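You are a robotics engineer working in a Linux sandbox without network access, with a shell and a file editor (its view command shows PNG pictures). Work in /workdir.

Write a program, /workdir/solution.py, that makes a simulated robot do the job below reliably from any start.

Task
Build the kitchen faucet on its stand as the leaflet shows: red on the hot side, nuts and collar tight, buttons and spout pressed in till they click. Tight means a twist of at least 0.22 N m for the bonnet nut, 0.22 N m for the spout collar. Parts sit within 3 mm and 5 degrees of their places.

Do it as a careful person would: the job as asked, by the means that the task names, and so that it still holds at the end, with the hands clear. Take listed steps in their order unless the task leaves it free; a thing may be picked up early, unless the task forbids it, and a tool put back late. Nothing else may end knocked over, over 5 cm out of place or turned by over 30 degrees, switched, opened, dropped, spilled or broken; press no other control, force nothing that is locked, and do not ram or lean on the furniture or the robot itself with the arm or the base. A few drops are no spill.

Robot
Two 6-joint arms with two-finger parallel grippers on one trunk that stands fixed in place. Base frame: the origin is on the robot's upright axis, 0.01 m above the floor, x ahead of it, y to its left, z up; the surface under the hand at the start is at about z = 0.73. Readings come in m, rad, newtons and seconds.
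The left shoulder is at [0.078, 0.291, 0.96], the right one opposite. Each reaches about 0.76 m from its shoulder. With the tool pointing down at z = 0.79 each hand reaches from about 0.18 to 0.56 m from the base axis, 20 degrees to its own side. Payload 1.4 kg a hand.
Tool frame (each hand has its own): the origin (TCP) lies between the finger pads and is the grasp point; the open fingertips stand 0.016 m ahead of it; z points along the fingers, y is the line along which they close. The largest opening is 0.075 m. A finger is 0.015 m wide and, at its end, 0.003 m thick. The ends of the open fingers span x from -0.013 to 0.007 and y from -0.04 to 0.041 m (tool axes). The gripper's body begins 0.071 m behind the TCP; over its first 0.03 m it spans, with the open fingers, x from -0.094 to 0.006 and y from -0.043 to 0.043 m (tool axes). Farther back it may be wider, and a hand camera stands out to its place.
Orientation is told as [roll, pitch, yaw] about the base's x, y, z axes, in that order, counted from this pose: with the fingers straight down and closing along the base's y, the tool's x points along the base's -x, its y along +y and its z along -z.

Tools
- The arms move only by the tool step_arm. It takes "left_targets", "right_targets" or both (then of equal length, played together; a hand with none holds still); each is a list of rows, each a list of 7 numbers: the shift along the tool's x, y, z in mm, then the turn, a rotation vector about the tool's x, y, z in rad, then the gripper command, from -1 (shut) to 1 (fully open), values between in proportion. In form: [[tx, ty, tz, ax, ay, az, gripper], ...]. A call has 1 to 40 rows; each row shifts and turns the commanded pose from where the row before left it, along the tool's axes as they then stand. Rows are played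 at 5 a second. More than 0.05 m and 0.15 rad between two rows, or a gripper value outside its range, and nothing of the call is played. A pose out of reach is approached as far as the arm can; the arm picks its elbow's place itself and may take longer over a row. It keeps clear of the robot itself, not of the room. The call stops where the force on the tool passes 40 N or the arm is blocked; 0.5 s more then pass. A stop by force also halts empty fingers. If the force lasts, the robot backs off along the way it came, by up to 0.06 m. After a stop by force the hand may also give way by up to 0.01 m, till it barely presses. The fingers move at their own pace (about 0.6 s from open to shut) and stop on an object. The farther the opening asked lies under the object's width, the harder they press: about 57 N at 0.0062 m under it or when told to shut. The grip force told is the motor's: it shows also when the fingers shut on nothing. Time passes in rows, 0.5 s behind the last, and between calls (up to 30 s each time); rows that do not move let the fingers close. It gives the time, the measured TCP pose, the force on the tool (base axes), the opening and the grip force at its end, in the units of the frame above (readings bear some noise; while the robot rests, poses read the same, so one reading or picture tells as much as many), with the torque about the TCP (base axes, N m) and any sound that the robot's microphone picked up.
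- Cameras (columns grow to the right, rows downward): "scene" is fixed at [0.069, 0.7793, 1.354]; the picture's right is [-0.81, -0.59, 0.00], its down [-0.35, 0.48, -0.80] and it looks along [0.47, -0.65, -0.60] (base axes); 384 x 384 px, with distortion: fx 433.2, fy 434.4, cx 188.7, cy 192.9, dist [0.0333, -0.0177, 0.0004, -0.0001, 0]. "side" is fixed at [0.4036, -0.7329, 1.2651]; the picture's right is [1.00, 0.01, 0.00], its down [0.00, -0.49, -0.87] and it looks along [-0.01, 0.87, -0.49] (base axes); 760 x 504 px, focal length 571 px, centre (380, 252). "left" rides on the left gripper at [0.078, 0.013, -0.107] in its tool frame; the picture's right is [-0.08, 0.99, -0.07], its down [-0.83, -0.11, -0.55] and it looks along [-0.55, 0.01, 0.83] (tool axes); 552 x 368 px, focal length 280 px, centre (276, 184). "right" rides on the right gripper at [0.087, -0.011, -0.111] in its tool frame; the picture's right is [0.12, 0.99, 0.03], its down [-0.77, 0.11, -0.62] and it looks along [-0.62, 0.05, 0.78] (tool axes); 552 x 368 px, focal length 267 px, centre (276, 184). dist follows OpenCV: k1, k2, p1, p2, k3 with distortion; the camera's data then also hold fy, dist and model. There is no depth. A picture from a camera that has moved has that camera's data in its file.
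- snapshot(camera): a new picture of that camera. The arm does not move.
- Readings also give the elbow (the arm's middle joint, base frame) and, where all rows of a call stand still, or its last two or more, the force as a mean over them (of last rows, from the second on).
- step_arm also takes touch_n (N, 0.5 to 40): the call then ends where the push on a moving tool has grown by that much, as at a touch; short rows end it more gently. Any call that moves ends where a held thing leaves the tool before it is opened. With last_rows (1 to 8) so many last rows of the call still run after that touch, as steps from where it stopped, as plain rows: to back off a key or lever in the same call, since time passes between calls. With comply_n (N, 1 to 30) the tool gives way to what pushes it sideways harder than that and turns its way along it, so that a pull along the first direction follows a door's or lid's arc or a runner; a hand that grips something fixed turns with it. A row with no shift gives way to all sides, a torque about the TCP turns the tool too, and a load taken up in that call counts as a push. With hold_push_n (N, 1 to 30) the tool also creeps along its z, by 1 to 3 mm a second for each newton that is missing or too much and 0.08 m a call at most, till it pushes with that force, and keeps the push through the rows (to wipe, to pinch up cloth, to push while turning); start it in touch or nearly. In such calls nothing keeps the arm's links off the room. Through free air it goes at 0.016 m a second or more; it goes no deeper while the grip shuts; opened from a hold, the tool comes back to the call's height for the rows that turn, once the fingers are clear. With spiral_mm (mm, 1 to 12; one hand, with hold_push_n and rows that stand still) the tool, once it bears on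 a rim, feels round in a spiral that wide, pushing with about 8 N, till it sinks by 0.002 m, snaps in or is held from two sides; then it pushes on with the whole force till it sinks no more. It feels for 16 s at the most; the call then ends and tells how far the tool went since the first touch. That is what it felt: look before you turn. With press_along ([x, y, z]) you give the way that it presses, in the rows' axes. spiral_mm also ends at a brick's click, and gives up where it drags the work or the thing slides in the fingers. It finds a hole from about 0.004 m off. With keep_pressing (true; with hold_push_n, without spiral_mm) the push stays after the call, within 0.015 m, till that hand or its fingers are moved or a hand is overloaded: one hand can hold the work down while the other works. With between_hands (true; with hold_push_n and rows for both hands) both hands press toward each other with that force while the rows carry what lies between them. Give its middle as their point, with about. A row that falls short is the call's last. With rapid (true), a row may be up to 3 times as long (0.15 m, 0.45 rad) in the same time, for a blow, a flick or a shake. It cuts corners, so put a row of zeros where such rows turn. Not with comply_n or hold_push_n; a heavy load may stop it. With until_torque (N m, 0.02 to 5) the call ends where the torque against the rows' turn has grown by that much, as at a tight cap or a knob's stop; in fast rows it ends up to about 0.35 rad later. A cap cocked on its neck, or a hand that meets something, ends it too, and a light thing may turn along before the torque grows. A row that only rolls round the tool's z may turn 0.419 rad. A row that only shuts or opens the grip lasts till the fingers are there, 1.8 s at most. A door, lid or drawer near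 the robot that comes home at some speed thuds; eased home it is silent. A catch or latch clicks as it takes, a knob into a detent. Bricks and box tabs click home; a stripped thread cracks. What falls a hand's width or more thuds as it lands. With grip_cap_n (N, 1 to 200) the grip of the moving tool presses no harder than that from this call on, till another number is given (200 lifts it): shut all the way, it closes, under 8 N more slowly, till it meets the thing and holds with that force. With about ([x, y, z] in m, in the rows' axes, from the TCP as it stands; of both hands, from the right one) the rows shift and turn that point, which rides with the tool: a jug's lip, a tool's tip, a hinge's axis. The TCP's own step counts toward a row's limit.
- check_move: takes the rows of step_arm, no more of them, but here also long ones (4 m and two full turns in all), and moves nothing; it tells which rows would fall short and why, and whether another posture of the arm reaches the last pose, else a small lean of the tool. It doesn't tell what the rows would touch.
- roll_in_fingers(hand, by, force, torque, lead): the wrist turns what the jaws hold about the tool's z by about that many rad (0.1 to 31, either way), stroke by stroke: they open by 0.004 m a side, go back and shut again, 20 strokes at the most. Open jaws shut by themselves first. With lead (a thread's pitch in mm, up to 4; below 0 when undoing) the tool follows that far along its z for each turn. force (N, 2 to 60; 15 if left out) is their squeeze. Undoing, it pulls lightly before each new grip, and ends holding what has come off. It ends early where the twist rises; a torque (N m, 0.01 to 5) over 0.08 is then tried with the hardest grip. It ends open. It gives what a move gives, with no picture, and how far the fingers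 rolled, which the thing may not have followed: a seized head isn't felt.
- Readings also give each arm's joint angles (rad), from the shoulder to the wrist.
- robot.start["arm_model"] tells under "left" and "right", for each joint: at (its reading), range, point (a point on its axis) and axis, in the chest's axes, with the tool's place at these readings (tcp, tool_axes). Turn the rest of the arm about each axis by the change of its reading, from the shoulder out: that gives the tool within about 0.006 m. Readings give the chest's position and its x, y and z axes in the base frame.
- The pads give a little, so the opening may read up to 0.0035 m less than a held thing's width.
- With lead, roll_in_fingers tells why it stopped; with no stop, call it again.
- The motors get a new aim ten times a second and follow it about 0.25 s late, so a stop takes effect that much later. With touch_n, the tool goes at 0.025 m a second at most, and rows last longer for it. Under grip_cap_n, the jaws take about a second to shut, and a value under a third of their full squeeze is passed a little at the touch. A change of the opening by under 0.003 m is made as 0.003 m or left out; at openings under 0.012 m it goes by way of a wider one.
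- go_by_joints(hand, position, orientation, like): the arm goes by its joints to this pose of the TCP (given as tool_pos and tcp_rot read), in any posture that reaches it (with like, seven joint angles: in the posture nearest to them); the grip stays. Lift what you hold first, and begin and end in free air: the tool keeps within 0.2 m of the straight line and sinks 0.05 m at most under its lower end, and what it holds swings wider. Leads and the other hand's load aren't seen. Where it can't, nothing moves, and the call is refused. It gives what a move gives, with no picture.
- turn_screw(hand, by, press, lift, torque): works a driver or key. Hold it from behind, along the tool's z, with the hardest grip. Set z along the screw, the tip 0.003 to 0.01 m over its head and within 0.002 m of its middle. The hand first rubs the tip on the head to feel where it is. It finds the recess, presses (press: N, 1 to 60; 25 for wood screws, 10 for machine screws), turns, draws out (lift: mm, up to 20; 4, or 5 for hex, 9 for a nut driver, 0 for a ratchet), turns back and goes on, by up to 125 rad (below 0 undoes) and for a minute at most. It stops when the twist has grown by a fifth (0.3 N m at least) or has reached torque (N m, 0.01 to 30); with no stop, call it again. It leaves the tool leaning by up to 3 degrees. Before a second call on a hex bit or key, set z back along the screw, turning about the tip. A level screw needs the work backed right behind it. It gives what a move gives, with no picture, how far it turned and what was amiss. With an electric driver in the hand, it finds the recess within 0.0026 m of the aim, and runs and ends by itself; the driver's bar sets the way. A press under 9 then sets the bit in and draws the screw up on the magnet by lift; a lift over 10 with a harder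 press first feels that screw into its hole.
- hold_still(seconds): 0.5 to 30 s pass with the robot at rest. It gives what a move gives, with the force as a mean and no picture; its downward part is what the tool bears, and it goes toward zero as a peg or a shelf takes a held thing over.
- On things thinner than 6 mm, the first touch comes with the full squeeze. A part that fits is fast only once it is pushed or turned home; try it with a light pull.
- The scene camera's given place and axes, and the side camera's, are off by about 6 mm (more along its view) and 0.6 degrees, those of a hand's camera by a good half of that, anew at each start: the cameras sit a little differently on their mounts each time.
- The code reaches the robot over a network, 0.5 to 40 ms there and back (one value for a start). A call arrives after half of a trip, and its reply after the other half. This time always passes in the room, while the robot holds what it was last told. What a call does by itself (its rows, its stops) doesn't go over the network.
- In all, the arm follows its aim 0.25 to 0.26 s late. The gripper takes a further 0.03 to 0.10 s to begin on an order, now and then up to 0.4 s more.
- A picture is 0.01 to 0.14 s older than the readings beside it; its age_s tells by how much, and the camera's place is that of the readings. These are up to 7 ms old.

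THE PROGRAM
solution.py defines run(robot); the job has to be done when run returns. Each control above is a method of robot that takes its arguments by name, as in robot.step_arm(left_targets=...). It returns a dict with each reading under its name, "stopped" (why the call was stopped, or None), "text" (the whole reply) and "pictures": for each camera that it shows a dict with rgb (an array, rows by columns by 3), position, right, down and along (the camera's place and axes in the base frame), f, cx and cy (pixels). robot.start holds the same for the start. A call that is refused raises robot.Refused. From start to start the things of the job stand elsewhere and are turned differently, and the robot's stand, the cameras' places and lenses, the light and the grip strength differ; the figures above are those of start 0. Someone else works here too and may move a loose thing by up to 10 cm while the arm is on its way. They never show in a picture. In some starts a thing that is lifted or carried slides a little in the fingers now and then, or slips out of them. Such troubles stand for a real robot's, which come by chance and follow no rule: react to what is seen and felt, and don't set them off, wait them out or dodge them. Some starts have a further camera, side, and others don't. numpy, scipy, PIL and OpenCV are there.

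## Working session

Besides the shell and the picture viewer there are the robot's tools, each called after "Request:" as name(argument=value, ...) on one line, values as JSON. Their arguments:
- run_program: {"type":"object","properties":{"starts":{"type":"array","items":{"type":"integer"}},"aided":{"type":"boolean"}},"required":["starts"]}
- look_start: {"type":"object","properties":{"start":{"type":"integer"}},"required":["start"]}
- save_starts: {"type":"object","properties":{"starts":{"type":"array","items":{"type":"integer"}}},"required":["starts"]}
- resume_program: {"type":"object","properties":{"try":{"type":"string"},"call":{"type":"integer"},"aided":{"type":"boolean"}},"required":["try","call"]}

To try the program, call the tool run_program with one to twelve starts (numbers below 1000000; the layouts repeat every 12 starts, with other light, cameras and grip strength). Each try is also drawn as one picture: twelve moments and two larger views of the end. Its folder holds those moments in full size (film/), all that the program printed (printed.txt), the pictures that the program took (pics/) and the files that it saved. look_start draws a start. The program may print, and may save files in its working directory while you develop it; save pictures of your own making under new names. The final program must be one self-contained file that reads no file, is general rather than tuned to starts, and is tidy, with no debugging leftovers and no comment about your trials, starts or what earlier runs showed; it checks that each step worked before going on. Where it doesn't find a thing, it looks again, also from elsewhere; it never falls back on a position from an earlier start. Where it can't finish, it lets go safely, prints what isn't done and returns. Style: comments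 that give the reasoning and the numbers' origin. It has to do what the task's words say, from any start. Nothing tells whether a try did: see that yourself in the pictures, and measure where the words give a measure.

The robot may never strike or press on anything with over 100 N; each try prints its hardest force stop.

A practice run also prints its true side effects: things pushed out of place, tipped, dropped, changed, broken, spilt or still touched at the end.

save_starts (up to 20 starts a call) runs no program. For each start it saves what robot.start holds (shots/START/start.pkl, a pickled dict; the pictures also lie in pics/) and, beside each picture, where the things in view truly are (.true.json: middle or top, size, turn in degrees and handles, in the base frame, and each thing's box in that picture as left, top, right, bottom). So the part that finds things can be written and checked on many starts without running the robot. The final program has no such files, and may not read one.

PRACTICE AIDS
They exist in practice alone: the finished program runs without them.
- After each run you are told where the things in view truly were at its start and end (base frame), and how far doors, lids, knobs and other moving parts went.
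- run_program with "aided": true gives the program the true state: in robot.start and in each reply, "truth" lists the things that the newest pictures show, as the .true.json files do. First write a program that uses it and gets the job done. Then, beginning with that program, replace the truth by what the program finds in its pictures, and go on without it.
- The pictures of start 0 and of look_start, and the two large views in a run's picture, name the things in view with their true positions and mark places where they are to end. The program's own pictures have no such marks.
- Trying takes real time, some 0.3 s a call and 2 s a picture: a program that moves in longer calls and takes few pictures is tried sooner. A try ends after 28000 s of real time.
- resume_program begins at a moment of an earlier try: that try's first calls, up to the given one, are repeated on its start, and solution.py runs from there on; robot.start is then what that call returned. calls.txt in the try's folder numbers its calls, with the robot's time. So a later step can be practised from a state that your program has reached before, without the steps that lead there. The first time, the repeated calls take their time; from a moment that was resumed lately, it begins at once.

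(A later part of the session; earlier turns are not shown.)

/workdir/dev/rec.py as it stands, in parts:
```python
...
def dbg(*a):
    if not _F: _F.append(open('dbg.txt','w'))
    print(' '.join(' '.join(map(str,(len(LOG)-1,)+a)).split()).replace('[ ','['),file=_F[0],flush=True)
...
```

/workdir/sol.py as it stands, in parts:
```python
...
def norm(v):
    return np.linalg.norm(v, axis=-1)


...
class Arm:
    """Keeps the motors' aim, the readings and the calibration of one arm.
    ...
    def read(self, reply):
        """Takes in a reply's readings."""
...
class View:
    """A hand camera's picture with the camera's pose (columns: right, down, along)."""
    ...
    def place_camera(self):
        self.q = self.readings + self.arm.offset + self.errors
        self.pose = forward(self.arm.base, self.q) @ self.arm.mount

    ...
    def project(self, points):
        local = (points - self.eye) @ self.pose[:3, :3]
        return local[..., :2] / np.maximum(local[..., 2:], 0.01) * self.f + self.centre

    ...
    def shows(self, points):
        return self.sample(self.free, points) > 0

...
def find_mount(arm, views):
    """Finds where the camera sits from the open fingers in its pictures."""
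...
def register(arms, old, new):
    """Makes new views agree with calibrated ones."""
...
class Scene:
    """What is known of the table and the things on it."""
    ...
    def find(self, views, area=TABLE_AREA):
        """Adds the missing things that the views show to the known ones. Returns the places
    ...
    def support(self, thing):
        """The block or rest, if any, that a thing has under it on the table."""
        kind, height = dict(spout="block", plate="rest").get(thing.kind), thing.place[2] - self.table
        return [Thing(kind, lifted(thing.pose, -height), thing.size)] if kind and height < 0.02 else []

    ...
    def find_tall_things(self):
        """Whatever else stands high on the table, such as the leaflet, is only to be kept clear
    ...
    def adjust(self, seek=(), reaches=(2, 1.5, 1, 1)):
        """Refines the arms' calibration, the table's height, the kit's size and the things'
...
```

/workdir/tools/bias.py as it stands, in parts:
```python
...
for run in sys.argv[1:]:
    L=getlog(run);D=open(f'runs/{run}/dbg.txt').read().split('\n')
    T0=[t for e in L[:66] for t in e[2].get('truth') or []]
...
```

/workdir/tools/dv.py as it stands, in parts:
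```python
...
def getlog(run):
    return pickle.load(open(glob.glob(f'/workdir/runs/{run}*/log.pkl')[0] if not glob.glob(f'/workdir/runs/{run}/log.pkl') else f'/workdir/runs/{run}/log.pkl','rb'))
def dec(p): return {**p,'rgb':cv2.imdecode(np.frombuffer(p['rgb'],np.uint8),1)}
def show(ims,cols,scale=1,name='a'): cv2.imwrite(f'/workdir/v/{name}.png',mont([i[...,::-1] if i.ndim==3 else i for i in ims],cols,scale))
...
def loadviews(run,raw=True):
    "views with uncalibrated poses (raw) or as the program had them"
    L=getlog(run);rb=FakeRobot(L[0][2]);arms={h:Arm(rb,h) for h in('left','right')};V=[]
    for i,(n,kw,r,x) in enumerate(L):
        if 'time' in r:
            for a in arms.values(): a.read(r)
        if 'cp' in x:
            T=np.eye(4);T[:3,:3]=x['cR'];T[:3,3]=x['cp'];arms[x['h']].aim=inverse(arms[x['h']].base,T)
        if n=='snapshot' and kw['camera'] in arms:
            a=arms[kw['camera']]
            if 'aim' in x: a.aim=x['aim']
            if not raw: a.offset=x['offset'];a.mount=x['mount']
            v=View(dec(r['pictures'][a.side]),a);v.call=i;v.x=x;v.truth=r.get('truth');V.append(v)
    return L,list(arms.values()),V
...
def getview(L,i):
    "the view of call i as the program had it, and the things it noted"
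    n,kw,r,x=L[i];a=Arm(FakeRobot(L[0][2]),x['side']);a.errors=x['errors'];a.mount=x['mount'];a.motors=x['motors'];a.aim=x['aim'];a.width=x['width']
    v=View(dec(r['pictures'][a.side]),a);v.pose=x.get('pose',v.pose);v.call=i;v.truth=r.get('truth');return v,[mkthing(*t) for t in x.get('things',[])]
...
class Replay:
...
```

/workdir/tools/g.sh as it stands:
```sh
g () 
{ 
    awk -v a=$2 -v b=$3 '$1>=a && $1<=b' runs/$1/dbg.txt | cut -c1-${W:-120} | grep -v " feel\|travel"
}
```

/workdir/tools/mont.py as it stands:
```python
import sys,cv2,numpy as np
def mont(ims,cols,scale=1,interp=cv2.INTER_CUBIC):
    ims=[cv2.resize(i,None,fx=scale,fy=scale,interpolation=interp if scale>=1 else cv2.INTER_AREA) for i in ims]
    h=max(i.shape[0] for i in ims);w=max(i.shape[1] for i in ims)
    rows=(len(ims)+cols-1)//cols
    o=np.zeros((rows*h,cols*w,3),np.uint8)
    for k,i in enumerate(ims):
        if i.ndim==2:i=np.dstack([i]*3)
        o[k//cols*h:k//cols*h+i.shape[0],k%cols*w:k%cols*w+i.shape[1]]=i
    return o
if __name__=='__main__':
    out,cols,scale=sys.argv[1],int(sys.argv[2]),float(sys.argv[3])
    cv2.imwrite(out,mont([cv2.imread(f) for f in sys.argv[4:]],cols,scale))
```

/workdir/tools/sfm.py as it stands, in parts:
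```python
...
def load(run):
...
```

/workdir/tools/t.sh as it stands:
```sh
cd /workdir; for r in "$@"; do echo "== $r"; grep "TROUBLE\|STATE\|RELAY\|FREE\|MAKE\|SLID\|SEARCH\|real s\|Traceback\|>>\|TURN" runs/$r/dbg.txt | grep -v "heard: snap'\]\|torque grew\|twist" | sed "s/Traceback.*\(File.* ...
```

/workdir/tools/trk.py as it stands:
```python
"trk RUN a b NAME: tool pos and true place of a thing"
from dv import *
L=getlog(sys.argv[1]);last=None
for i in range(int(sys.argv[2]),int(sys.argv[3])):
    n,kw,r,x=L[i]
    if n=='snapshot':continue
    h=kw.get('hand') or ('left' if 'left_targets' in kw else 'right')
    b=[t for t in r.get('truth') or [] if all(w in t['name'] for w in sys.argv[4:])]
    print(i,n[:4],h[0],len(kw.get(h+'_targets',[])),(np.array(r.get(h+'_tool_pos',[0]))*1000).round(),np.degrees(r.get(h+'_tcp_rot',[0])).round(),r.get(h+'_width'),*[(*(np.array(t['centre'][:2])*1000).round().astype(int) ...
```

Request:
run_program(starts=[94,95,96,98,100], aided=true)

```text
start 94: the program ran to its end; ended at 1830 s after 965 calls; force stops 0; side effects: none; picture: runs/043_start94/film.png
truly, at the start (base frame, m): deck plate middle [0.626, 0.062, 0.75], turned -87.0 degrees; hot cartridge middle [0.388, 0.062, 0.761], turned 49.0 degrees; trim bell middle [0.466, -0.175, 0.748], turned -134.0 degrees; faucet lever middle [0.337, -0.09, 0.74], turned 119.0 degrees; cold cartridge middle [0.613, 0.445, 0.761], turned 157.0 degrees; trim bell middle [0.568, -0.417, 0.748], turned 80.0 degrees; faucet lever middle [0.322, -0.231, 0.74], turned -171.0 degrees; bonnet nut middle [0.521, 0.344, 0.741], turned -127.0 degrees; hot button middle [0.574, 0.145, 0.737], turned 8.0 degrees; bonnet nut middle [0.714, 0.395, 0.741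], turned -109.0 degrees; cold button middle [0.364, 0.206, 0.737], turned 79.0 degrees; spout collar middle [0.508, 0.492, 0.744], turned -73.0 degrees; gooseneck spout middle [0.518, -0.299, 0.819], turned 167.0 degrees
truly, at the end (base frame, m): deck plate middle [0.488, 0.086, 0.778], turned -103.0 degrees; hot cartridge middle [0.511, 0.179, 0.807], turned 77.0 degrees; trim bell middle [0.51, 0.179, 0.799], turned -102.0 degrees; faucet lever middle [0.516, 0.202, 0.823], turned 77.0 degrees; cold cartridge middle [0.467, -0.009, 0.807], turned 75.0 degrees; trim bell middle [0.467, -0.01, 0.799], turned 112.0 degrees; faucet lever middle [0.462, -0.033, 0.823], turned -103.0 degrees; bonnet nut middle [0.467, -0.01, 0.797], turned 101.0 degrees; hot button middle [0.511, 0.179, 0.837], turned 116.0 degrees; bonnet nut middle [0.511, 0.179, 0.797], turned 102.0 degrees; cold button middle [0.467, -0.009, 0.837], turned 20.0 degrees; spout collar middle [0.489, 0.085, 0.796], turned 105.0 degrees; gooseneck spout middle [0.44, 0.097, 0.868], turned -104.0 degrees
The faucet is built.

start 95: the program ran to its end; ended at 1707 s after 920 calls; force stops 0; side effects: none; picture: runs/043_start95/film.png
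truly, at the start (base frame, m): deck plate middle [0.593, 0.295, 0.751], turned -97.0 degrees; hot cartridge middle [0.532, 0.381, 0.763], turned -81.0 degrees; trim bell middle [0.356, -0.093, 0.75], turned -153.0 degrees; faucet lever middle [0.356, -0.001, 0.741], turned -149.0 degrees; cold cartridge middle [0.304, 0.286, 0.763], turned -144.0 degrees; trim bell middle [0.482, -0.211, 0.75], turned -178.0 degrees; faucet lever middle [0.605, 0.091, 0.741], turned -147.0 degrees; bonnet nut middle [0.467, 0.632, 0.742], turned 49.0 degrees; hot button middle [0.354, 0.388, 0.739], turned 9.0 degrees; bonnet nut middle [0.483, 0.546, 0.742], turned 44.0 degrees; cold button middle [0.635, 0.53, 0.739], turned 125.0 degrees; spout collar middle [0.43, 0.488, 0.746], turned -3.0 degrees; gooseneck spout middle [0.61, -0.094, 0.822], turned -176.0 degrees
truly, at the end (base frame, m): deck plate middle [0.467, 0.262, 0.78], turned -86.0 degrees; hot cartridge middle [0.461, 0.361, 0.809], turned -86.0 degrees; trim bell middle [0.462, 0.362, 0.802], turned -112.0 degrees; faucet lever middle [0.477, 0.141, 0.826], turned -86.0 degrees; cold cartridge middle [0.475, 0.166, 0.809], turned -87.0 degrees; trim bell middle [0.476, 0.166, 0.802], turned -73.0 degrees; faucet lever middle [0.459, 0.386, 0.826], turned 95.0 degrees; bonnet nut middle [0.461, 0.361, 0.799], turned -48.0 degrees; hot button middle [0.461, 0.361, 0.84], turned 28.0 degrees; bonnet nut middle [0.475, 0.165, 0.799], turned -52.0 degrees; cold button middle [0.475, 0.166, 0.84], turned 24.0 degrees; spout collar middle [0.468, 0.263, 0.798], turned -102.0 degrees; gooseneck spout middle [0.416, 0.26, 0.872], turned -86.0 degrees
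The faucet is built.

start 96: the program ran to its end; ended at 1745 s after 934 calls; force stops 0; side effects: none; picture: runs/043_start96/film.png
truly, at the start (base frame, m): deck plate middle [0.591, 0.14, 0.748], turned -79.0 degrees; hot cartridge middle [0.318, 0.411, 0.761], turned 73.0 degrees; trim bell middle [0.548, -0.078, 0.747], turned -118.0 degrees; faucet lever middle [0.342, 0.079, 0.738], turned 149.0 degrees; cold cartridge middle [0.525, 0.473, 0.761], turned -48.0 degrees; trim bell middle [0.397, -0.263, 0.747], turned 13.0 degrees; faucet lever middle [0.37, -0.053, 0.738], turned 108.0 degrees; bonnet nut middle [0.229, 0.372, 0.739], turned -168.0 degrees; hot button middle [0.532, 0.294, 0.736], turned -15.0 degrees; bonnet nut middle [0.386, 0.131, 0.739], turned -21.0 degrees; cold button middle [0.486, 0.432, 0.736], turned -110.0 degrees; spout collar middle [0.408, 0.36, 0.743], turned -81.0 degrees; gooseneck spout middle [0.637, -0.205, 0.821], turned -173.0 degrees
truly, at the end (base frame, m): deck plate middle [0.475, 0.143, 0.778], turned -83.0 degrees; hot cartridge middle [0.463, 0.243, 0.808], turned 98.0 degrees; trim bell middle [0.462, 0.243, 0.8], turned -34.0 degrees; faucet lever middle [0.459, 0.268, 0.826], turned 98.0 degrees; cold cartridge middle [0.489, 0.042, 0.808], turned -83.0 degrees; trim bell middle [0.488, 0.043, 0.8], turned 37.0 degrees; faucet lever middle [0.492, 0.017, 0.826], turned -83.0 degrees; bonnet nut middle [0.463, 0.243, 0.798], turned 45.0 degrees; hot button middle [0.463, 0.243, 0.84], turned -97.0 degrees; bonnet nut middle [0.489, 0.042, 0.798], turned -83.0 degrees; cold button middle [0.489, 0.042, 0.84], turned -177.0 degrees; spout collar middle [0.476, 0.142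, 0.797], turned -146.0 degrees; gooseneck spout middle [0.423, 0.135, 0.873], turned -83.0 degrees
The faucet is built.

start 98: the program ran to its end; ended at 2240 s after 1020 calls; force stops 0; side effects: none; picture: runs/043_start98/film.png
truly, at the start (base frame, m): deck plate middle [0.565, 0.183, 0.757], turned -97.0 degrees; hot cartridge middle [0.387, 0.553, 0.768], turned 133.0 degrees; trim bell middle [0.497, -0.162, 0.755], turned -3.0 degrees; faucet lever middle [0.333, 0.168, 0.747], turned -34.0 degrees; cold cartridge middle [0.475, 0.51, 0.768], turned -83.0 degrees; trim bell middle [0.464, -0.018, 0.755], turned -14.0 degrees; faucet lever middle [0.723, -0.144, 0.747], turned -44.0 degrees; bonnet nut middle [0.227, 0.193, 0.748], turned 27.0 degrees; hot button middle [0.5, 0.36, 0.745], turned 147.0 degrees; bonnet nut middle [0.405, 0.403, 0.748], turned -30.0 degrees; cold button middle [0.581, 0.462, 0.745], turned -129.0 degrees; spout collar middle [0.304, 0.454, 0.752], turned 69.0 degrees; gooseneck spout middle [0.594, -0.168, 0.826], turned -175.0 degrees
truly, at the end (base frame, m): deck plate middle [0.446, 0.189, 0.785], turned 95.0 degrees; hot cartridge middle [0.438, 0.284, 0.814], turned 94.0 degrees; trim bell middle [0.514, -0.177, 0.764], turned 21.0 degrees; faucet lever middle [0.333, 0.168, 0.747], turned -34.0 degrees; cold cartridge middle [0.455, 0.093, 0.814], turned -85.0 degrees; trim bell middle [0.438, 0.285, 0.806], turned 64.0 degrees; faucet lever middle [0.723, -0.144, 0.747], turned -44.0 degrees; bonnet nut middle [0.455, 0.093, 0.804], turned -111.0 degrees; hot button middle [0.5, 0.36, 0.745], turned 147.0 degrees; bonnet nut middle [0.438, 0.284, 0.804], turned -133.0 degrees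; cold button middle [0.581, 0.462, 0.745], turned -129.0 degrees; spout collar middle [0.447, 0.189, 0.803], turned -74.0 degrees; gooseneck spout middle [0.594, -0.168, 0.826], turned -175.0 degrees
Stopped, since the bell is not to be found. Not fitted: bell, lever, lever, red button, blue button, spout.

start 100: the program ran to its end; ended at 1826 s after 1016 calls; force stops 0; side effects: none; picture: runs/043_start100/film.png
truly, at the start (base frame, m): deck plate middle [0.623, 0.098, 0.75], turned -107.0 degrees; hot cartridge middle [0.253, 0.221, 0.762], turned 6.0 degrees; trim bell middle [0.364, 0.141, 0.748], turned -31.0 degrees; faucet lever middle [0.294, 0.017, 0.74], turned 177.0 degrees; cold cartridge middle [0.562, 0.261, 0.762], turned 89.0 degrees; trim bell middle [0.444, 0.501, 0.748], turned -165.0 degrees; faucet lever middle [0.498, -0.174, 0.74], turned -60.0 degrees; bonnet nut middle [0.621, 0.46, 0.741], turned -140.0 degrees; hot button middle [0.37, 0.202, 0.738], turned -95.0 degrees; bonnet nut middle [0.447, 0.35, 0.741], turned -83.0 degrees; cold button middle [0.48, 0.312, 0.738], turned -136.0 degrees; spout collar middle [0.431, -0.313, 0.745], turned -71.0 degrees; gooseneck spout middle [0.56, -0.291, 0.822], turned 173.0 degrees
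truly, at the end (base frame, m): deck plate middle [0.488, 0.087, 0.779], turned -97.0 degrees; hot cartridge middle [0.5, 0.185, 0.809], turned 84.0 degrees; trim bell middle [0.476, -0.013, 0.801], turned -45.0 degrees; faucet lever middle [0.502, 0.21, 0.826], turned 84.0 degrees; cold cartridge middle [0.477, -0.013, 0.809], turned 84.0 degrees; trim bell middle [0.499, 0.185, 0.801], turned 151.0 degrees; faucet lever middle [0.475, -0.037, 0.826], turned -95.0 degrees; bonnet nut middle [0.5, 0.185, 0.799], turned 83.0 degrees; hot button middle [0.5, 0.185, 0.84], turned -102.0 degrees; bonnet nut middle [0.477, -0.013, 0.799], turned 127.0 degrees; cold button middle [0.477, -0.013, 0.84], turned 172.0 degrees; spout collar middle [0.488, 0.086, 0.798], turned -133.0 degrees; gooseneck spout middle [0.436, 0.092, 0.872], turned -97.0 degrees
The faucet is built.
```

```bash
cd /workdir; W=130 tools/t.sh $(ls runs | tail -5) | grep -v "SLID \|SEARCH" 
```

```text
== 043_start100
65 #0 65 RELAY [493.8 131.6] left 35 3.6 9.0
136 #1 177 #2 220 #3 331 #4 437 #5 652 #6 689 #7 731 #8 767 #9 822 #10 827 TROUBLE the red button is not where it was
872 #11 908 #12 1016 real s 2111
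== 043_start94
65 #0 65 RELAY [498.3 128.8] left 25 8.9 9.1
133 #1 178 #2 218 TROUBLE the blue cartridge is turned another way
245 #3 245 RELAY [444. 408.] left 45 5.2 1.2
361 #4 469 #5 474 TROUBLE the collar is not where it was
572 >> ["left hand out of reach, approached as far as the arm can: row 1 (row 1: the arm can't take that pose from this posture; s
586 #6 586 RELAY [412. 344.] left 40 0.2 0.6
635 #7 676 #8 710 #9 771 #10 771 FREE 8.9 left 17 [34.5 5.7 0. ] 0.8
793 SLIDE [34.5 5.7 0. ] [40.5 1.1 0. ]
794 RELAY [444. 344.] left 30 1.4 2.9
965 real s 2132
== 043_start95
65 #0 65 RELAY [461. 308.4] left 25 3.1 8.6
120 #1 169 #2 206 #3 306 #4 411 #5 511 #6 559 #7 559 RELAY [300. 136.] right 15 0.0 0.5
618 #8 618 RELAY [412. 536.] left 40 0.4 0.7
695 #9 729 #10 759 #11 759 RELAY [412. 536.] left 40 0.2 3.4
809 #12 920 real s 2008
== 043_start96
358 #4 465 #5 559 #6 559 RELAY [300. 184.] right 25 0.0 0.4
613 #7 654 #8 690 #9 690 RELAY [300. 56.] left 15 0.0 1.3
742 #10 742 FREE 1.5 left 27 [5.2 19.3 0. ] 0.97
752 SLIDE [5.2 19.3 0. ] [5. 16.7 0. ]
934 real s 1995
== 043_start98
65 #0 104 #1 116 TROUBLE the red cartridge has slipped
160 #2 194 #3 289 #4 471 #5 572 #6 607 #7 620 >> ['heard: thud', 'stopped in row 8 (right hand): the held thing left the tool; the commanded pose is now the measured one']
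620 TROUBLE stopped in row 8 (right hand): the held thing left the tool; the commanded pose is now the measured one
752 TROUBLE the bell is not to be found
877 TROUBLE the bell is not to be found
1013 TROUBLE the bell is not to be found
1020 real s 2205
```

```bash
cd /workdir && . tools/g.sh; g 043_start98 104 120 | cut -c1-110; echo; g 043_start98 607 622 | cut -c1-110; echo; g 043_start100 437 652 | grep -v "look\|fitted\|TWIST 0 0.0\|TWIST 0 0.1\|TWIST 0 -" | cut -c1-100 | head -40; ./py tools/trk.py 043_start98 614 628 trim bell | cut -c1-140; grep snapshot runs/043_start98/calls.txt | awk '$1>620&&$1<650{printf $1" "}'
```

```text
104 SIDE 0.69 [-0.7 0.3 0.7 -37.8 0.7 3140.7] ('T', 446, 189, 39, 95.0, 0)
104 HOME [-0.6 0.1 0.3 -9.6 3.3 3140.9]
104 STATE {'n': 1, 'hot': 1}
104 None
104 PART red cartridge 2.5 ('left', 0)
107 loose red cartridge 0.48 [1.7 2.6 -2.9 8.9 -8. 19.4]
112 loose red cartridge 0.49 [1.1 0.4 1.2 -3.3 -2.6 -47.7]
112 pick miss [1.6 1. 1. -3.7 -5.3 -46.2]
113 width 0.0174 0.01353271649188083
114 lift [0. 0. 20.] [-1.8 -0.4 17.8]
115 held 0.47 [-2. 0.1 1.2 1.6 -14.1 35.4]
116 TROUBLE the red cartridge has slipped

607 SIDE 0.56 [-1. 0.3 1.3 12.4 -10. 528.4] ('T', 438, 285, 51, 64.0, 0)
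607 HOME [0.5 -0.1 0.1 0.6 -0.8 528.4]
607 STATE {'n': 7, 'hot': 1}
607 None
607 PART bell 3.6 ('right', 30)
612 loose bell 0.63 [2.7 1.5 1. -3.4 7.6 0.7]
616 loose bell 0.67 [1. -0.2 -0.8 3.4 0.5 -0.6]
616 pick miss [1.5 0.4 -0.4 -4. -7.8 -0.4]
617 width 0.045 0.04604882695153893
618 lift [0. 0. 20.] [-0.9 -0.1 16.5]
619 held 0.69 [-0. 0. -0.1 6.8 -0.5 3. ]
620 >> step_arm ['heard: thud', 'stopped in row 8 (right hand): the held thing left the tool; the commanded po
620 TROUBLE stopped in row 8 (right hand): the held thing left the tool; the commanded pose is now the measure

437 SIDE 0.75 [-0.8 -0.8 0.6 -1.5 -11.8 -786.4] ('T', 477, -13, 58, 127.0, 0)
437 HOME [-0.4 -1. 0.1 -0.1 -0.8 -786.4]
437 STATE {'n': 5, 'hot': 1}
437 None
437 PART collar 4.4 ('right', 30)
442 loose collar 0.62 [2.6 0.9 1.3 -0.9 1.3 0.1]
446 loose collar 0.62 [0.2 -1.7 -1.6 1. 6. -0.1]
446 pick miss [1. -1.1 -0.2 -1.6 0.4 1.1]
447 width 0.0417 0.04182282068750074
448 lift [0. 0. 20.] [-4.6 0.1 15.2]
449 held 0.65 [0.7 -0.1 -1.1 1.1 0.9 -1.9]
457 DIP 18.0 1.9 1.5 ('T', 491, 89, 71, -29.0, 1)
461 FELT 18.0 -5.0 2.5 ('T', 489, 85, 65, -29.0, 0)
466 PRESS 8 4.5 ('T', 488, 86, 58, -29.0, 0)
635 >> step_arm ['stopped in row 7 (right hand): the torque grew by the amount asked; the commanded 
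644 TWIST 0 0.21 [7.3 -17. 22.5 -16.2 -27.3 -29.4] 0.0413
645 TWIST 1 1.07 [9.6 -13.5 12. -7.5 -50.7 -91.7] 0.0413
652 SIDE 0.57 [0.2 -1.5 0.9 13.2 -14. 770.7] ('T', 488, 86, 53, -133.0, 0)
652 HOME [0.6 -1.1 0.1 0.8 -1.1 770.6]
652 STATE {'n': 6, 'hot': 1}
652 None
652 PART bell 0.5 ('left', 10)
614 step r 7 [ 488. -162.  782.] [  1. -30.  16.] 0.066 (497, -162, 740, -3.0, 0) (438, 285, 791, 64.0, 0)
615 step r 6 [ 489. -161.  778.] [  2. -31.  16.] 0.066 (497, -162, 740, -3.0, 0) (438, 285, 791, 64.0, 0)
617 step r 1 [ 489. -161.  778.] [  2. -31.  16.] 0.045 (497, -162, 740, -3.0, 0) (438, 285, 791, 64.0, 0)
618 step r 9 [ 488. -162.  794.] [  2. -30.  16.] 0.045 (495, -162, 755, -3.0, 0) (438, 285, 791, 64.0, 0)
620 step r 23 [ 492. -162.  914.] [  2. -31.  16.] 0.0 (514, -177, 730, 21.0, 94) (438, 285, 791, 64.0, 0)
621 step r 1 [ 491. -162.  913.] [  2. -31.  16.] 0.0 (514, -177, 730, 21.0, 94) (438, 285, 791, 64.0, 0)
622 step r 1 [ 491. -162.  913.] [  2. -31.  16.] 0.0139 (514, -177, 730, 21.0, 94) (438, 285, 791, 64.0, 0)
623 step r 9 [ 491. -162.  950.] [  2. -30.  16.] 0.0139 (514, -177, 730, 21.0, 94) (438, 285, 791, 64.0, 0)
624 go_b r 0 [ 491. -162.  950.] [  2. -30.  16.] 0.0139 (514, -177, 730, 21.0, 94) (438, 285, 791, 64.0, 0)
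625 step r 40 [ 546. -244.  830.] [ -14.   39. -124.] 0.0139 (514, -177, 730, 21.0, 94) (438, 285, 791, 64.0, 0)
626 step r 5 [ 547. -243.  826.] [ -13.   39. -123.] 0.0139 (514, -177, 730, 21.0, 94) (438, 285, 791, 64.0, 0)
627 631 634 640 643 649 
```

```bash
cd /workdir && cat dev/m9.py dev/m10.py | head -60; cat > /tmp/u1.py <<'E'
from dv import *
ims=[]
for run,i,name in[('030_start4',149,'nut'),('030_start5',172,'cold button'),('030_start5',199,'lever'),('030_start5',221,'lever'),('030_start9',252,'collar'),('029_start7',556,'bell'),('043_start98',627,'bell'),('030_start9',272,'cartridge')]:
    L=getlog(run)
    while L[i][0]!='snapshot':i-=1
    v,T=getview(L,i);t=max([t for t in v.truth if name in t['name']],key=lambda t:t['tilt']);c=v.project(np.array(t['centre']))
    k=250/110;M=np.array([[k,0,125-k*c[0]],[0,k,125-k*c[1]]]);ims.append(cv2.warpAffine(v.rgb,M,(250,250),flags=cv2.INTER_CUBIC));print(run,i,t['tilt'],t['foot_top_z'],norm(v.eye-t['centre']).round(2))
show(ims,4)
E
./py /tmp/u1.py
```

```text
MOST_FAILURES=2
def spill(S,part,tip):
    "development: drops a part tipped over"
    global grips_for
    place=free_places(S,part,[min(S.arms,key=lambda a:norm(a.foot-part.place))],1)[0]
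    g0=grips_for
    if tip>100: grips_for=lambda p,f:[g for g in g0(p,f) if g.tilt>.65]
    cost,arm,grip=plan_carry(S,part,part.pose,None,0,False);grips_for=g0
    if not arm or cost>15: return
    pick_up(S,arm,part,grip)
    for h in np.arange(.04,.2,.02):
        T=np.concatenate([lifted(place,h)@spin(2,np.arange(24)*np.pi/12)@pose(turn=grip.tool[:3,1]*np.radians(tip)*s)@grip.tool for s in(1,-1)])
        T[:,:3,3]=place[:3,3]+UP*h
        c=strain(arm,T);ok=[k for k in np.argsort(c) if c[k]<6 and room_along(S,arm,inverse(arm.base,T[k:k+1]))[0]>.015]
        if ok: travel(S,arm,inverse(arm.base,T[ok[0]]));break
    arm.load=None;arm.set_grip(.075);arm.grip=None
    arm.follow([raised(arm,arm.q,.03),raised(arm,arm.q,.06)])
    dbg('SPILT',part,tip,h,place[:2,3]*1000)
    part.pose=place
    return place
def main(robot):
    S=survey([Arm(robot,'left'),Arm(robot,'right')]);hot=S.hot_side()
    if robot.start['left_tool_pos'][0] in(.3054,.2842):
        for n in(0,1,3,5,12):
            kind,colour,y=STEPS[n];keep(S,n=n,hot=hot);install(Seat(S,kind,colour,y*hot))
        look_at(S,S.stand.point(0,0,80),2,65)
    else:
        D=[];seen=set()
        for part in [t for k in('bell','nut','button','lever','collar','cartridge','spout') for t in S.things if t.kind==k]:
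            try:
                flip=part.kind not in seen and part.kind not in('cartridge','spout');seen.add(part.kind)
                if part.kind=='collar':flip=robot.start['left_tool_pos'][0]<.3
                place=spill(S,part,135 if flip else 85)
                if place is None:continue
                S.things.append(part);V=look_at(S,place[:3,3]+UP*.02,3,28);S.things.remove(part)
                with suppress(Trouble):register(S.arms,S.views,V)
                tr=[t for v in V for t in LOG[v.call][2]['truth'] if t['name'].endswith(part.kind) and not any(u.kind==part.kind and norm((u.place-t['centre'])[:2])<.03 for u in S.things)]
                tr=min(tr,key=lambda t:norm(place[:3,3]-t['centre'])) if tr else None
                dbg('LIES',tr);D.append((copy(part),[copy(t) for t in S.things],V,tr))
                if tr:part.pose=pose([*tr['centre'][:2],S.table]);S.things.append(part)
            except Trouble as e:
                dbg('TROUBLE',e)
                for a in S.arms:
                    if a.load:let_go(a)
        for a in S.arms:a.robot=None
        for d in D:
            for v in d[2]:[vars(v).pop(k,0) for k in('marks','tones','gradients','free')]
        flat=lambda t:(t.kind,t.pose,t.size,t.colour,[])
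        pickle.dump([(flat(p),[flat(t) for t in T],[(v.call,v.pose) for v in V],tr) for p,T,V,tr in D],open('drops.pkl','wb'));keep(S)
    print('DONE')

def main(robot):
    rng=np.random.default_rng(1);out=[]
    for side,s in(('left',1),('right',-1)):
        a=Arm(robot,side);a.fix_aim();a.look()
        a.follow(np.linspace(a.q,a.parking,12)[1:]) if side=='right' else None
        if side=='left':
            b=Arm(robot,'right');b.fix_aim();b.follow(np.linspace(b.q,b.parking,12)[1:])
        else: break
        for k in range(240):
030_start4 149 180 [0.732, 0.75] 0.25
030_start5 172 180 [0.73, 0.741] 0.25
030_start5 199 180 [0.73, 0.746] 0.24
030_start5 221 180 [0.73, 0.746] 0.42
030_start9 252 180 [0.737, 0.762] 0.23
029_start7 556 180 [0.73, 0.763] 0.24
043_start98 627 94 [0.73, 0.797] 0.22
030_start9 272 90 [0.736, 0.758] 0.26
```

View /workdir/v/a.png

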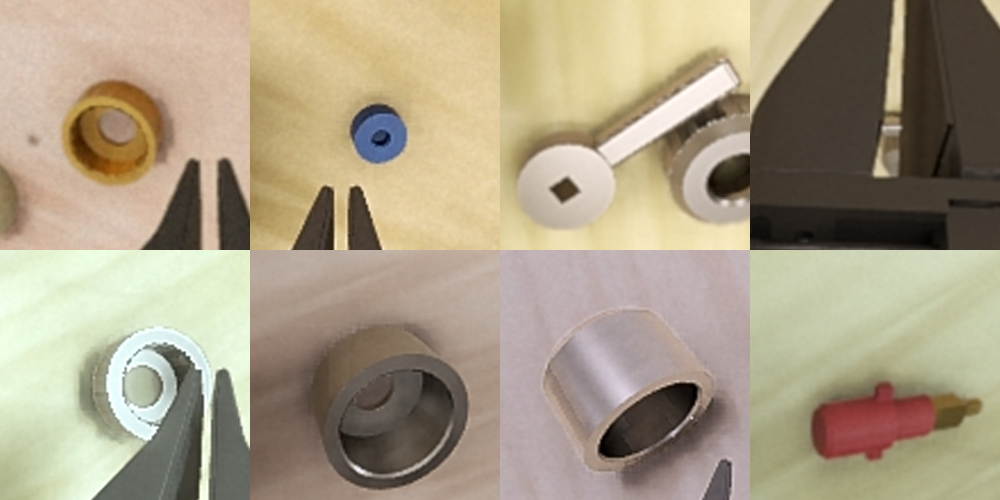

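```bash
cd /workdir && sed -n 1,60p src/10_kin.py; cat > /tmp/mkd.py <<'E'
from dv import *
import os
sol.dbg=lambda*a:0
out=[]
def light(v):
    v.arm.robot=None;return v
for run in sorted(os.listdir('runs')):
    if not os.path.exists(f'runs/{run}/drops.pkl'):continue
    L=getlog(run);D=pickle.loads(list(pickle.load(open(f'runs/{run}/states.pkl','rb')).values())[-1])
    for p,T,V,tr in pickle.load(open(f'runs/{run}/drops.pkl','rb')):
        W=[]
        for i,P in V:
            v=getview(L,i)[0];v.pose=P;W.append(light(v))
        out.append((run,p,T,W,tr,D['plain']['table'],D['tall']))
        print(run,V[0][0],p[0],p[3],tr and (tr['tilt'],round((tr['foot_top_z'][0]-D['plain']['table'])*1000),round(norm(p[1][:2,3]-tr['centre'][:2])*1000)),end='; ')
for run,key,calls,kind in[('043_start98',607,(627,631,634),'bell')]:
    L=getlog(run);D=pickle.loads(pickle.load(open(f'runs/{run}/states.pkl','rb'))[key]);W=[light(getview(L,i)[0]) for i in calls]
    p=[t for t in D['things'] if t[0]==kind][0];tr=max(W[0].truth,key=lambda t:t['tilt']*(kind in t['name']))
    out.append((run,p,[t for t in D['things'] if t is not p],W,tr,D['plain']['table'],D['tall']))
pickle.dump(out,open('/tmp/drops.pkl','wb'))
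E
./py /tmp/mkd.py
```

```text
# ---------------------------------------------------------------------------------------------
# Poses (4 x 4 matrices, singly or stacked) and the arm's kinematics
# ---------------------------------------------------------------------------------------------

def pose(shift=(0, 0, 0), turn=(0, 0, 0)):
    T = np.eye(4)
    T[:3, :3] = cv2.Rodrigues(np.array(turn, float))[0]
    T[:3, 3] = shift
    return T


def spin(axis, angle):
    """Turns about the x (0), y (1) or z (2) axis, one for each angle."""
    angle = np.asarray(angle, float)
    T = np.zeros(angle.shape + (4, 4))
    a, b = (axis + 1) % 3, (axis + 2) % 3
    T[..., axis, axis] = T[..., 3, 3] = 1
    T[..., a, a] = T[..., b, b] = np.cos(angle)
    T[..., b, a] = np.sin(angle)
    T[..., a, b] = -np.sin(angle)
    return T


def inv(T):
    return np.linalg.inv(T)


def apply(T, points):
    return np.asarray(points) @ T[:3, :3].T + T[:3, 3]


def norm(v):
    return np.linalg.norm(v, axis=-1)


def unit(v):
    return v / np.maximum(norm(v), 1e-12)[..., None]


def wrap(angle, period=2 * np.pi):
    return (angle + period / 2) % period - period / 2


def rotvec(R):
    return Rotation.from_matrix(R).as_rotvec()


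def yaw_of(T):
    return np.arctan2(T[1, 0] - T[0, 1], T[0, 0] + T[1, 1])


def gap(A, B):
    """Shift and turn, in the outer frame's axes, that bring pose A to pose B."""
    return np.r_[B[:3, 3] - A[:3, 3], rotvec(B[:3, :3] @ A[:3, :3].T)]


def moved(T, step):
    """The inverse of gap: pose T shifted, and turned about its own origin."""
    out = pose(T[:3, 3] + step[:3], step[3:] if len(step) > 3 else (0, 0, 0))
    out[:3, :3] = out[:3, :3] @ T[:3, :3]
```

```bash
cd /workdir && ls runs/030_start4; grep -h "SPILT\|LIES\|Error" runs/030_start[3459]/dbg.txt | cut -c1-60 | head -20; ls -la /tmp/drops.pkl
```

```text
calls.txt
dbg.txt
film
film.png
log.pkl
pics
printed.txt
solution.py
states.pkl
82 SPILT bell 135 0.18 [268. -88.]
89 LIES {'name': 'trim bell', 'centre': [0.361, 0.138, 0.748
120 SPILT nut 135 0.18 [316. 488.]
127 LIES {'name': 'bonnet nut', 'centre': [0.444, 0.35, 0.74
142 SPILT nut 85 0.07999999999999999 [332. 552.]
149 LIES {'name': 'bonnet nut', 'centre': [0.345, 0.535, 0.7
187 SPILT blue button 85 0.09999999999999999 [156. 616.]
195 LIES {'name': 'cold button', 'centre': [0.437, 0.388, 0.
213 SPILT lever 135 0.18 [380. -184.]
220 LIES {'name': 'faucet lever', 'centre': [0.495, -0.169, 
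241 SPILT collar 135 0.18 [444. -408.]
248 LIES {'name': 'spout collar', 'centre': [0.427, -0.309, 
264 SPILT blue cartridge 85 0.12 [300. 24.]
272 LIES {'name': 'cold cartridge', 'centre': [0.329, -0.058
287 SPILT red cartridge 85 0.12 [156. 600.]
295 LIES {'name': 'hot cartridge', 'centre': [0.251, 0.545, 
295 Traceback (most recent call last): File "solution.py", l
80 SPILT bell 135 0.18 [300. 56.]
87 LIES {'name': 'trim bell', 'centre': [0.347, 0.174, 0.746
110 SPILT nut 135 0.18 [156. 680.]
-rw-r--r-- 1 agent agent 1886019 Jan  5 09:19 /tmp/drops.pkl
```

```bash
cd /workdir && cat > /tmp/mkd.py <<'E'
from dv import *
import os
sol.dbg=lambda*a:0
for run in sys.argv[1:]:
    L=getlog(run);R=Replay(L);arms=[Arm(R,h) for h in('left','right')];A={a.side:a for a in arms}
    def view(i):
        n,kw,r,x=L[i];a=A[x['side']];a.read(r);a.motors=x['motors'];a.aim=x['aim'];a.width=x['width'];v=View(dec(r['pictures'][a.side]),a);v.call=i;v.truth=r.get('truth');return v
    snaps=[i for i,e in enumerate(L) if e[0]=='snapshot']
    for i in snaps:L[i][2]={**[e[2] for e in L[:i+1] if 'left_width' in e[2]][-1],**L[i][2]}
    V=[]
    for k in(0,15):
        own=[view(i) for i in snaps[k:k+15]];find_mount(own[0].arm,own[:3]);V+=own
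    for v in V:v.place_camera()
    S=Scene(arms,V)
    for _ in range(2):S.find(S.views);S.adjust()
    S.things+=[u for t in S.things for u in S.support(t)];S.find_tall_things();out=[]
    drops=[(int(l.split()[0]),eval(l.split('LIES')[1])) for l in open(f'runs/{run}/dbg.txt') if ' LIES {' in l]
    if run[:3]!='030':
        i={'043':634,'029':556}[run[:3]];drops=[(i,max([t for k in snaps if i-9<k<=i for t in L[k][2]['truth'] if 'bell' in t['name']],key=lambda t:t['tilt']))]
    for i,tr in drops:
        W=[view(k) for k in snaps if k<=i][-3:]
        with suppress(Trouble):register(S.arms,S.views,W)
        for v in W:[vars(v).pop(k,0) for k in('marks','tones','gradients','free')]
        out.append((i,tr,W));print(run,i,tr['name'],tr['tilt'],round((tr['foot_top_z'][0]-S.table)*1000),[int(v.shows(np.array([tr['centre']]))[0]) for v in W])
    S.views=S.rays=[]
    for a in arms:a.robot=None
    pickle.dump((S,out),open(f'/tmp/drop_{run}.pkl','wb'))
E
(timeout 570 ./py /tmp/mkd.py 030_start3 030_start4 043_start98 > /tmp/o1 2>&1 &  timeout 570 ./py /tmp/mkd.py 030_start5 030_start9 029_start7 > /tmp/o2 2>&1; wait); cat /tmp/o1 /tmp/o2 | sed 's/030_start//' | paste - - | cut -c1-150
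```

```text
4 89 trim bell 0 -7 [0, 0, 0]	4 127 bonnet nut 0 -7 [0, 1, 0]
4 149 bonnet nut 180 -7 [0, 0, 1]	4 195 cold button 90 -749 [1, 1, 0]
4 220 faucet lever 0 -7 [1, 0, 1]	4 248 spout collar 0 -7 [0, 1, 1]
4 272 cold cartridge 90 -12 [1, 1, 1]	4 295 hot cartridge 90 -752 [1, 1, 0]
043_start98 634 trim bell 94 -13 [1, 1, 1]	5 87 trim bell 0 -4 [1, 0, 1]
5 118 bonnet nut 0 -4 [0, 0, 0]	5 146 hot button 0 -4 [1, 0, 0]
5 172 cold button 180 -4 [1, 1, 1]	5 199 faucet lever 180 -4 [1, 1, 1]
5 221 faucet lever 90 -15 [1, 1, 1]	5 244 spout collar 0 -4 [0, 1, 0]
5 266 hot cartridge 90 -4 [1, 0, 1]	5 288 cold cartridge 90 -7 [0, 1, 1]
9 86 trim bell 0 -8 [0, 1, 1]	9 109 bonnet nut 0 -8 [1, 1, 0]
9 136 cold button 0 -8 [1, 1, 1]	9 210 faucet lever 0 -7 [0, 0, 0]
9 231 faucet lever 0 -7 [1, 1, 1]	9 252 spout collar 180 -8 [1, 1, 1]
9 272 hot cartridge 90 -9 [1, 1, 1]	9 295 cold cartridge 90 -9 [1, 1, 1]
029_start7 556 trim bell 180 -9 [1, 1, 1]	
```

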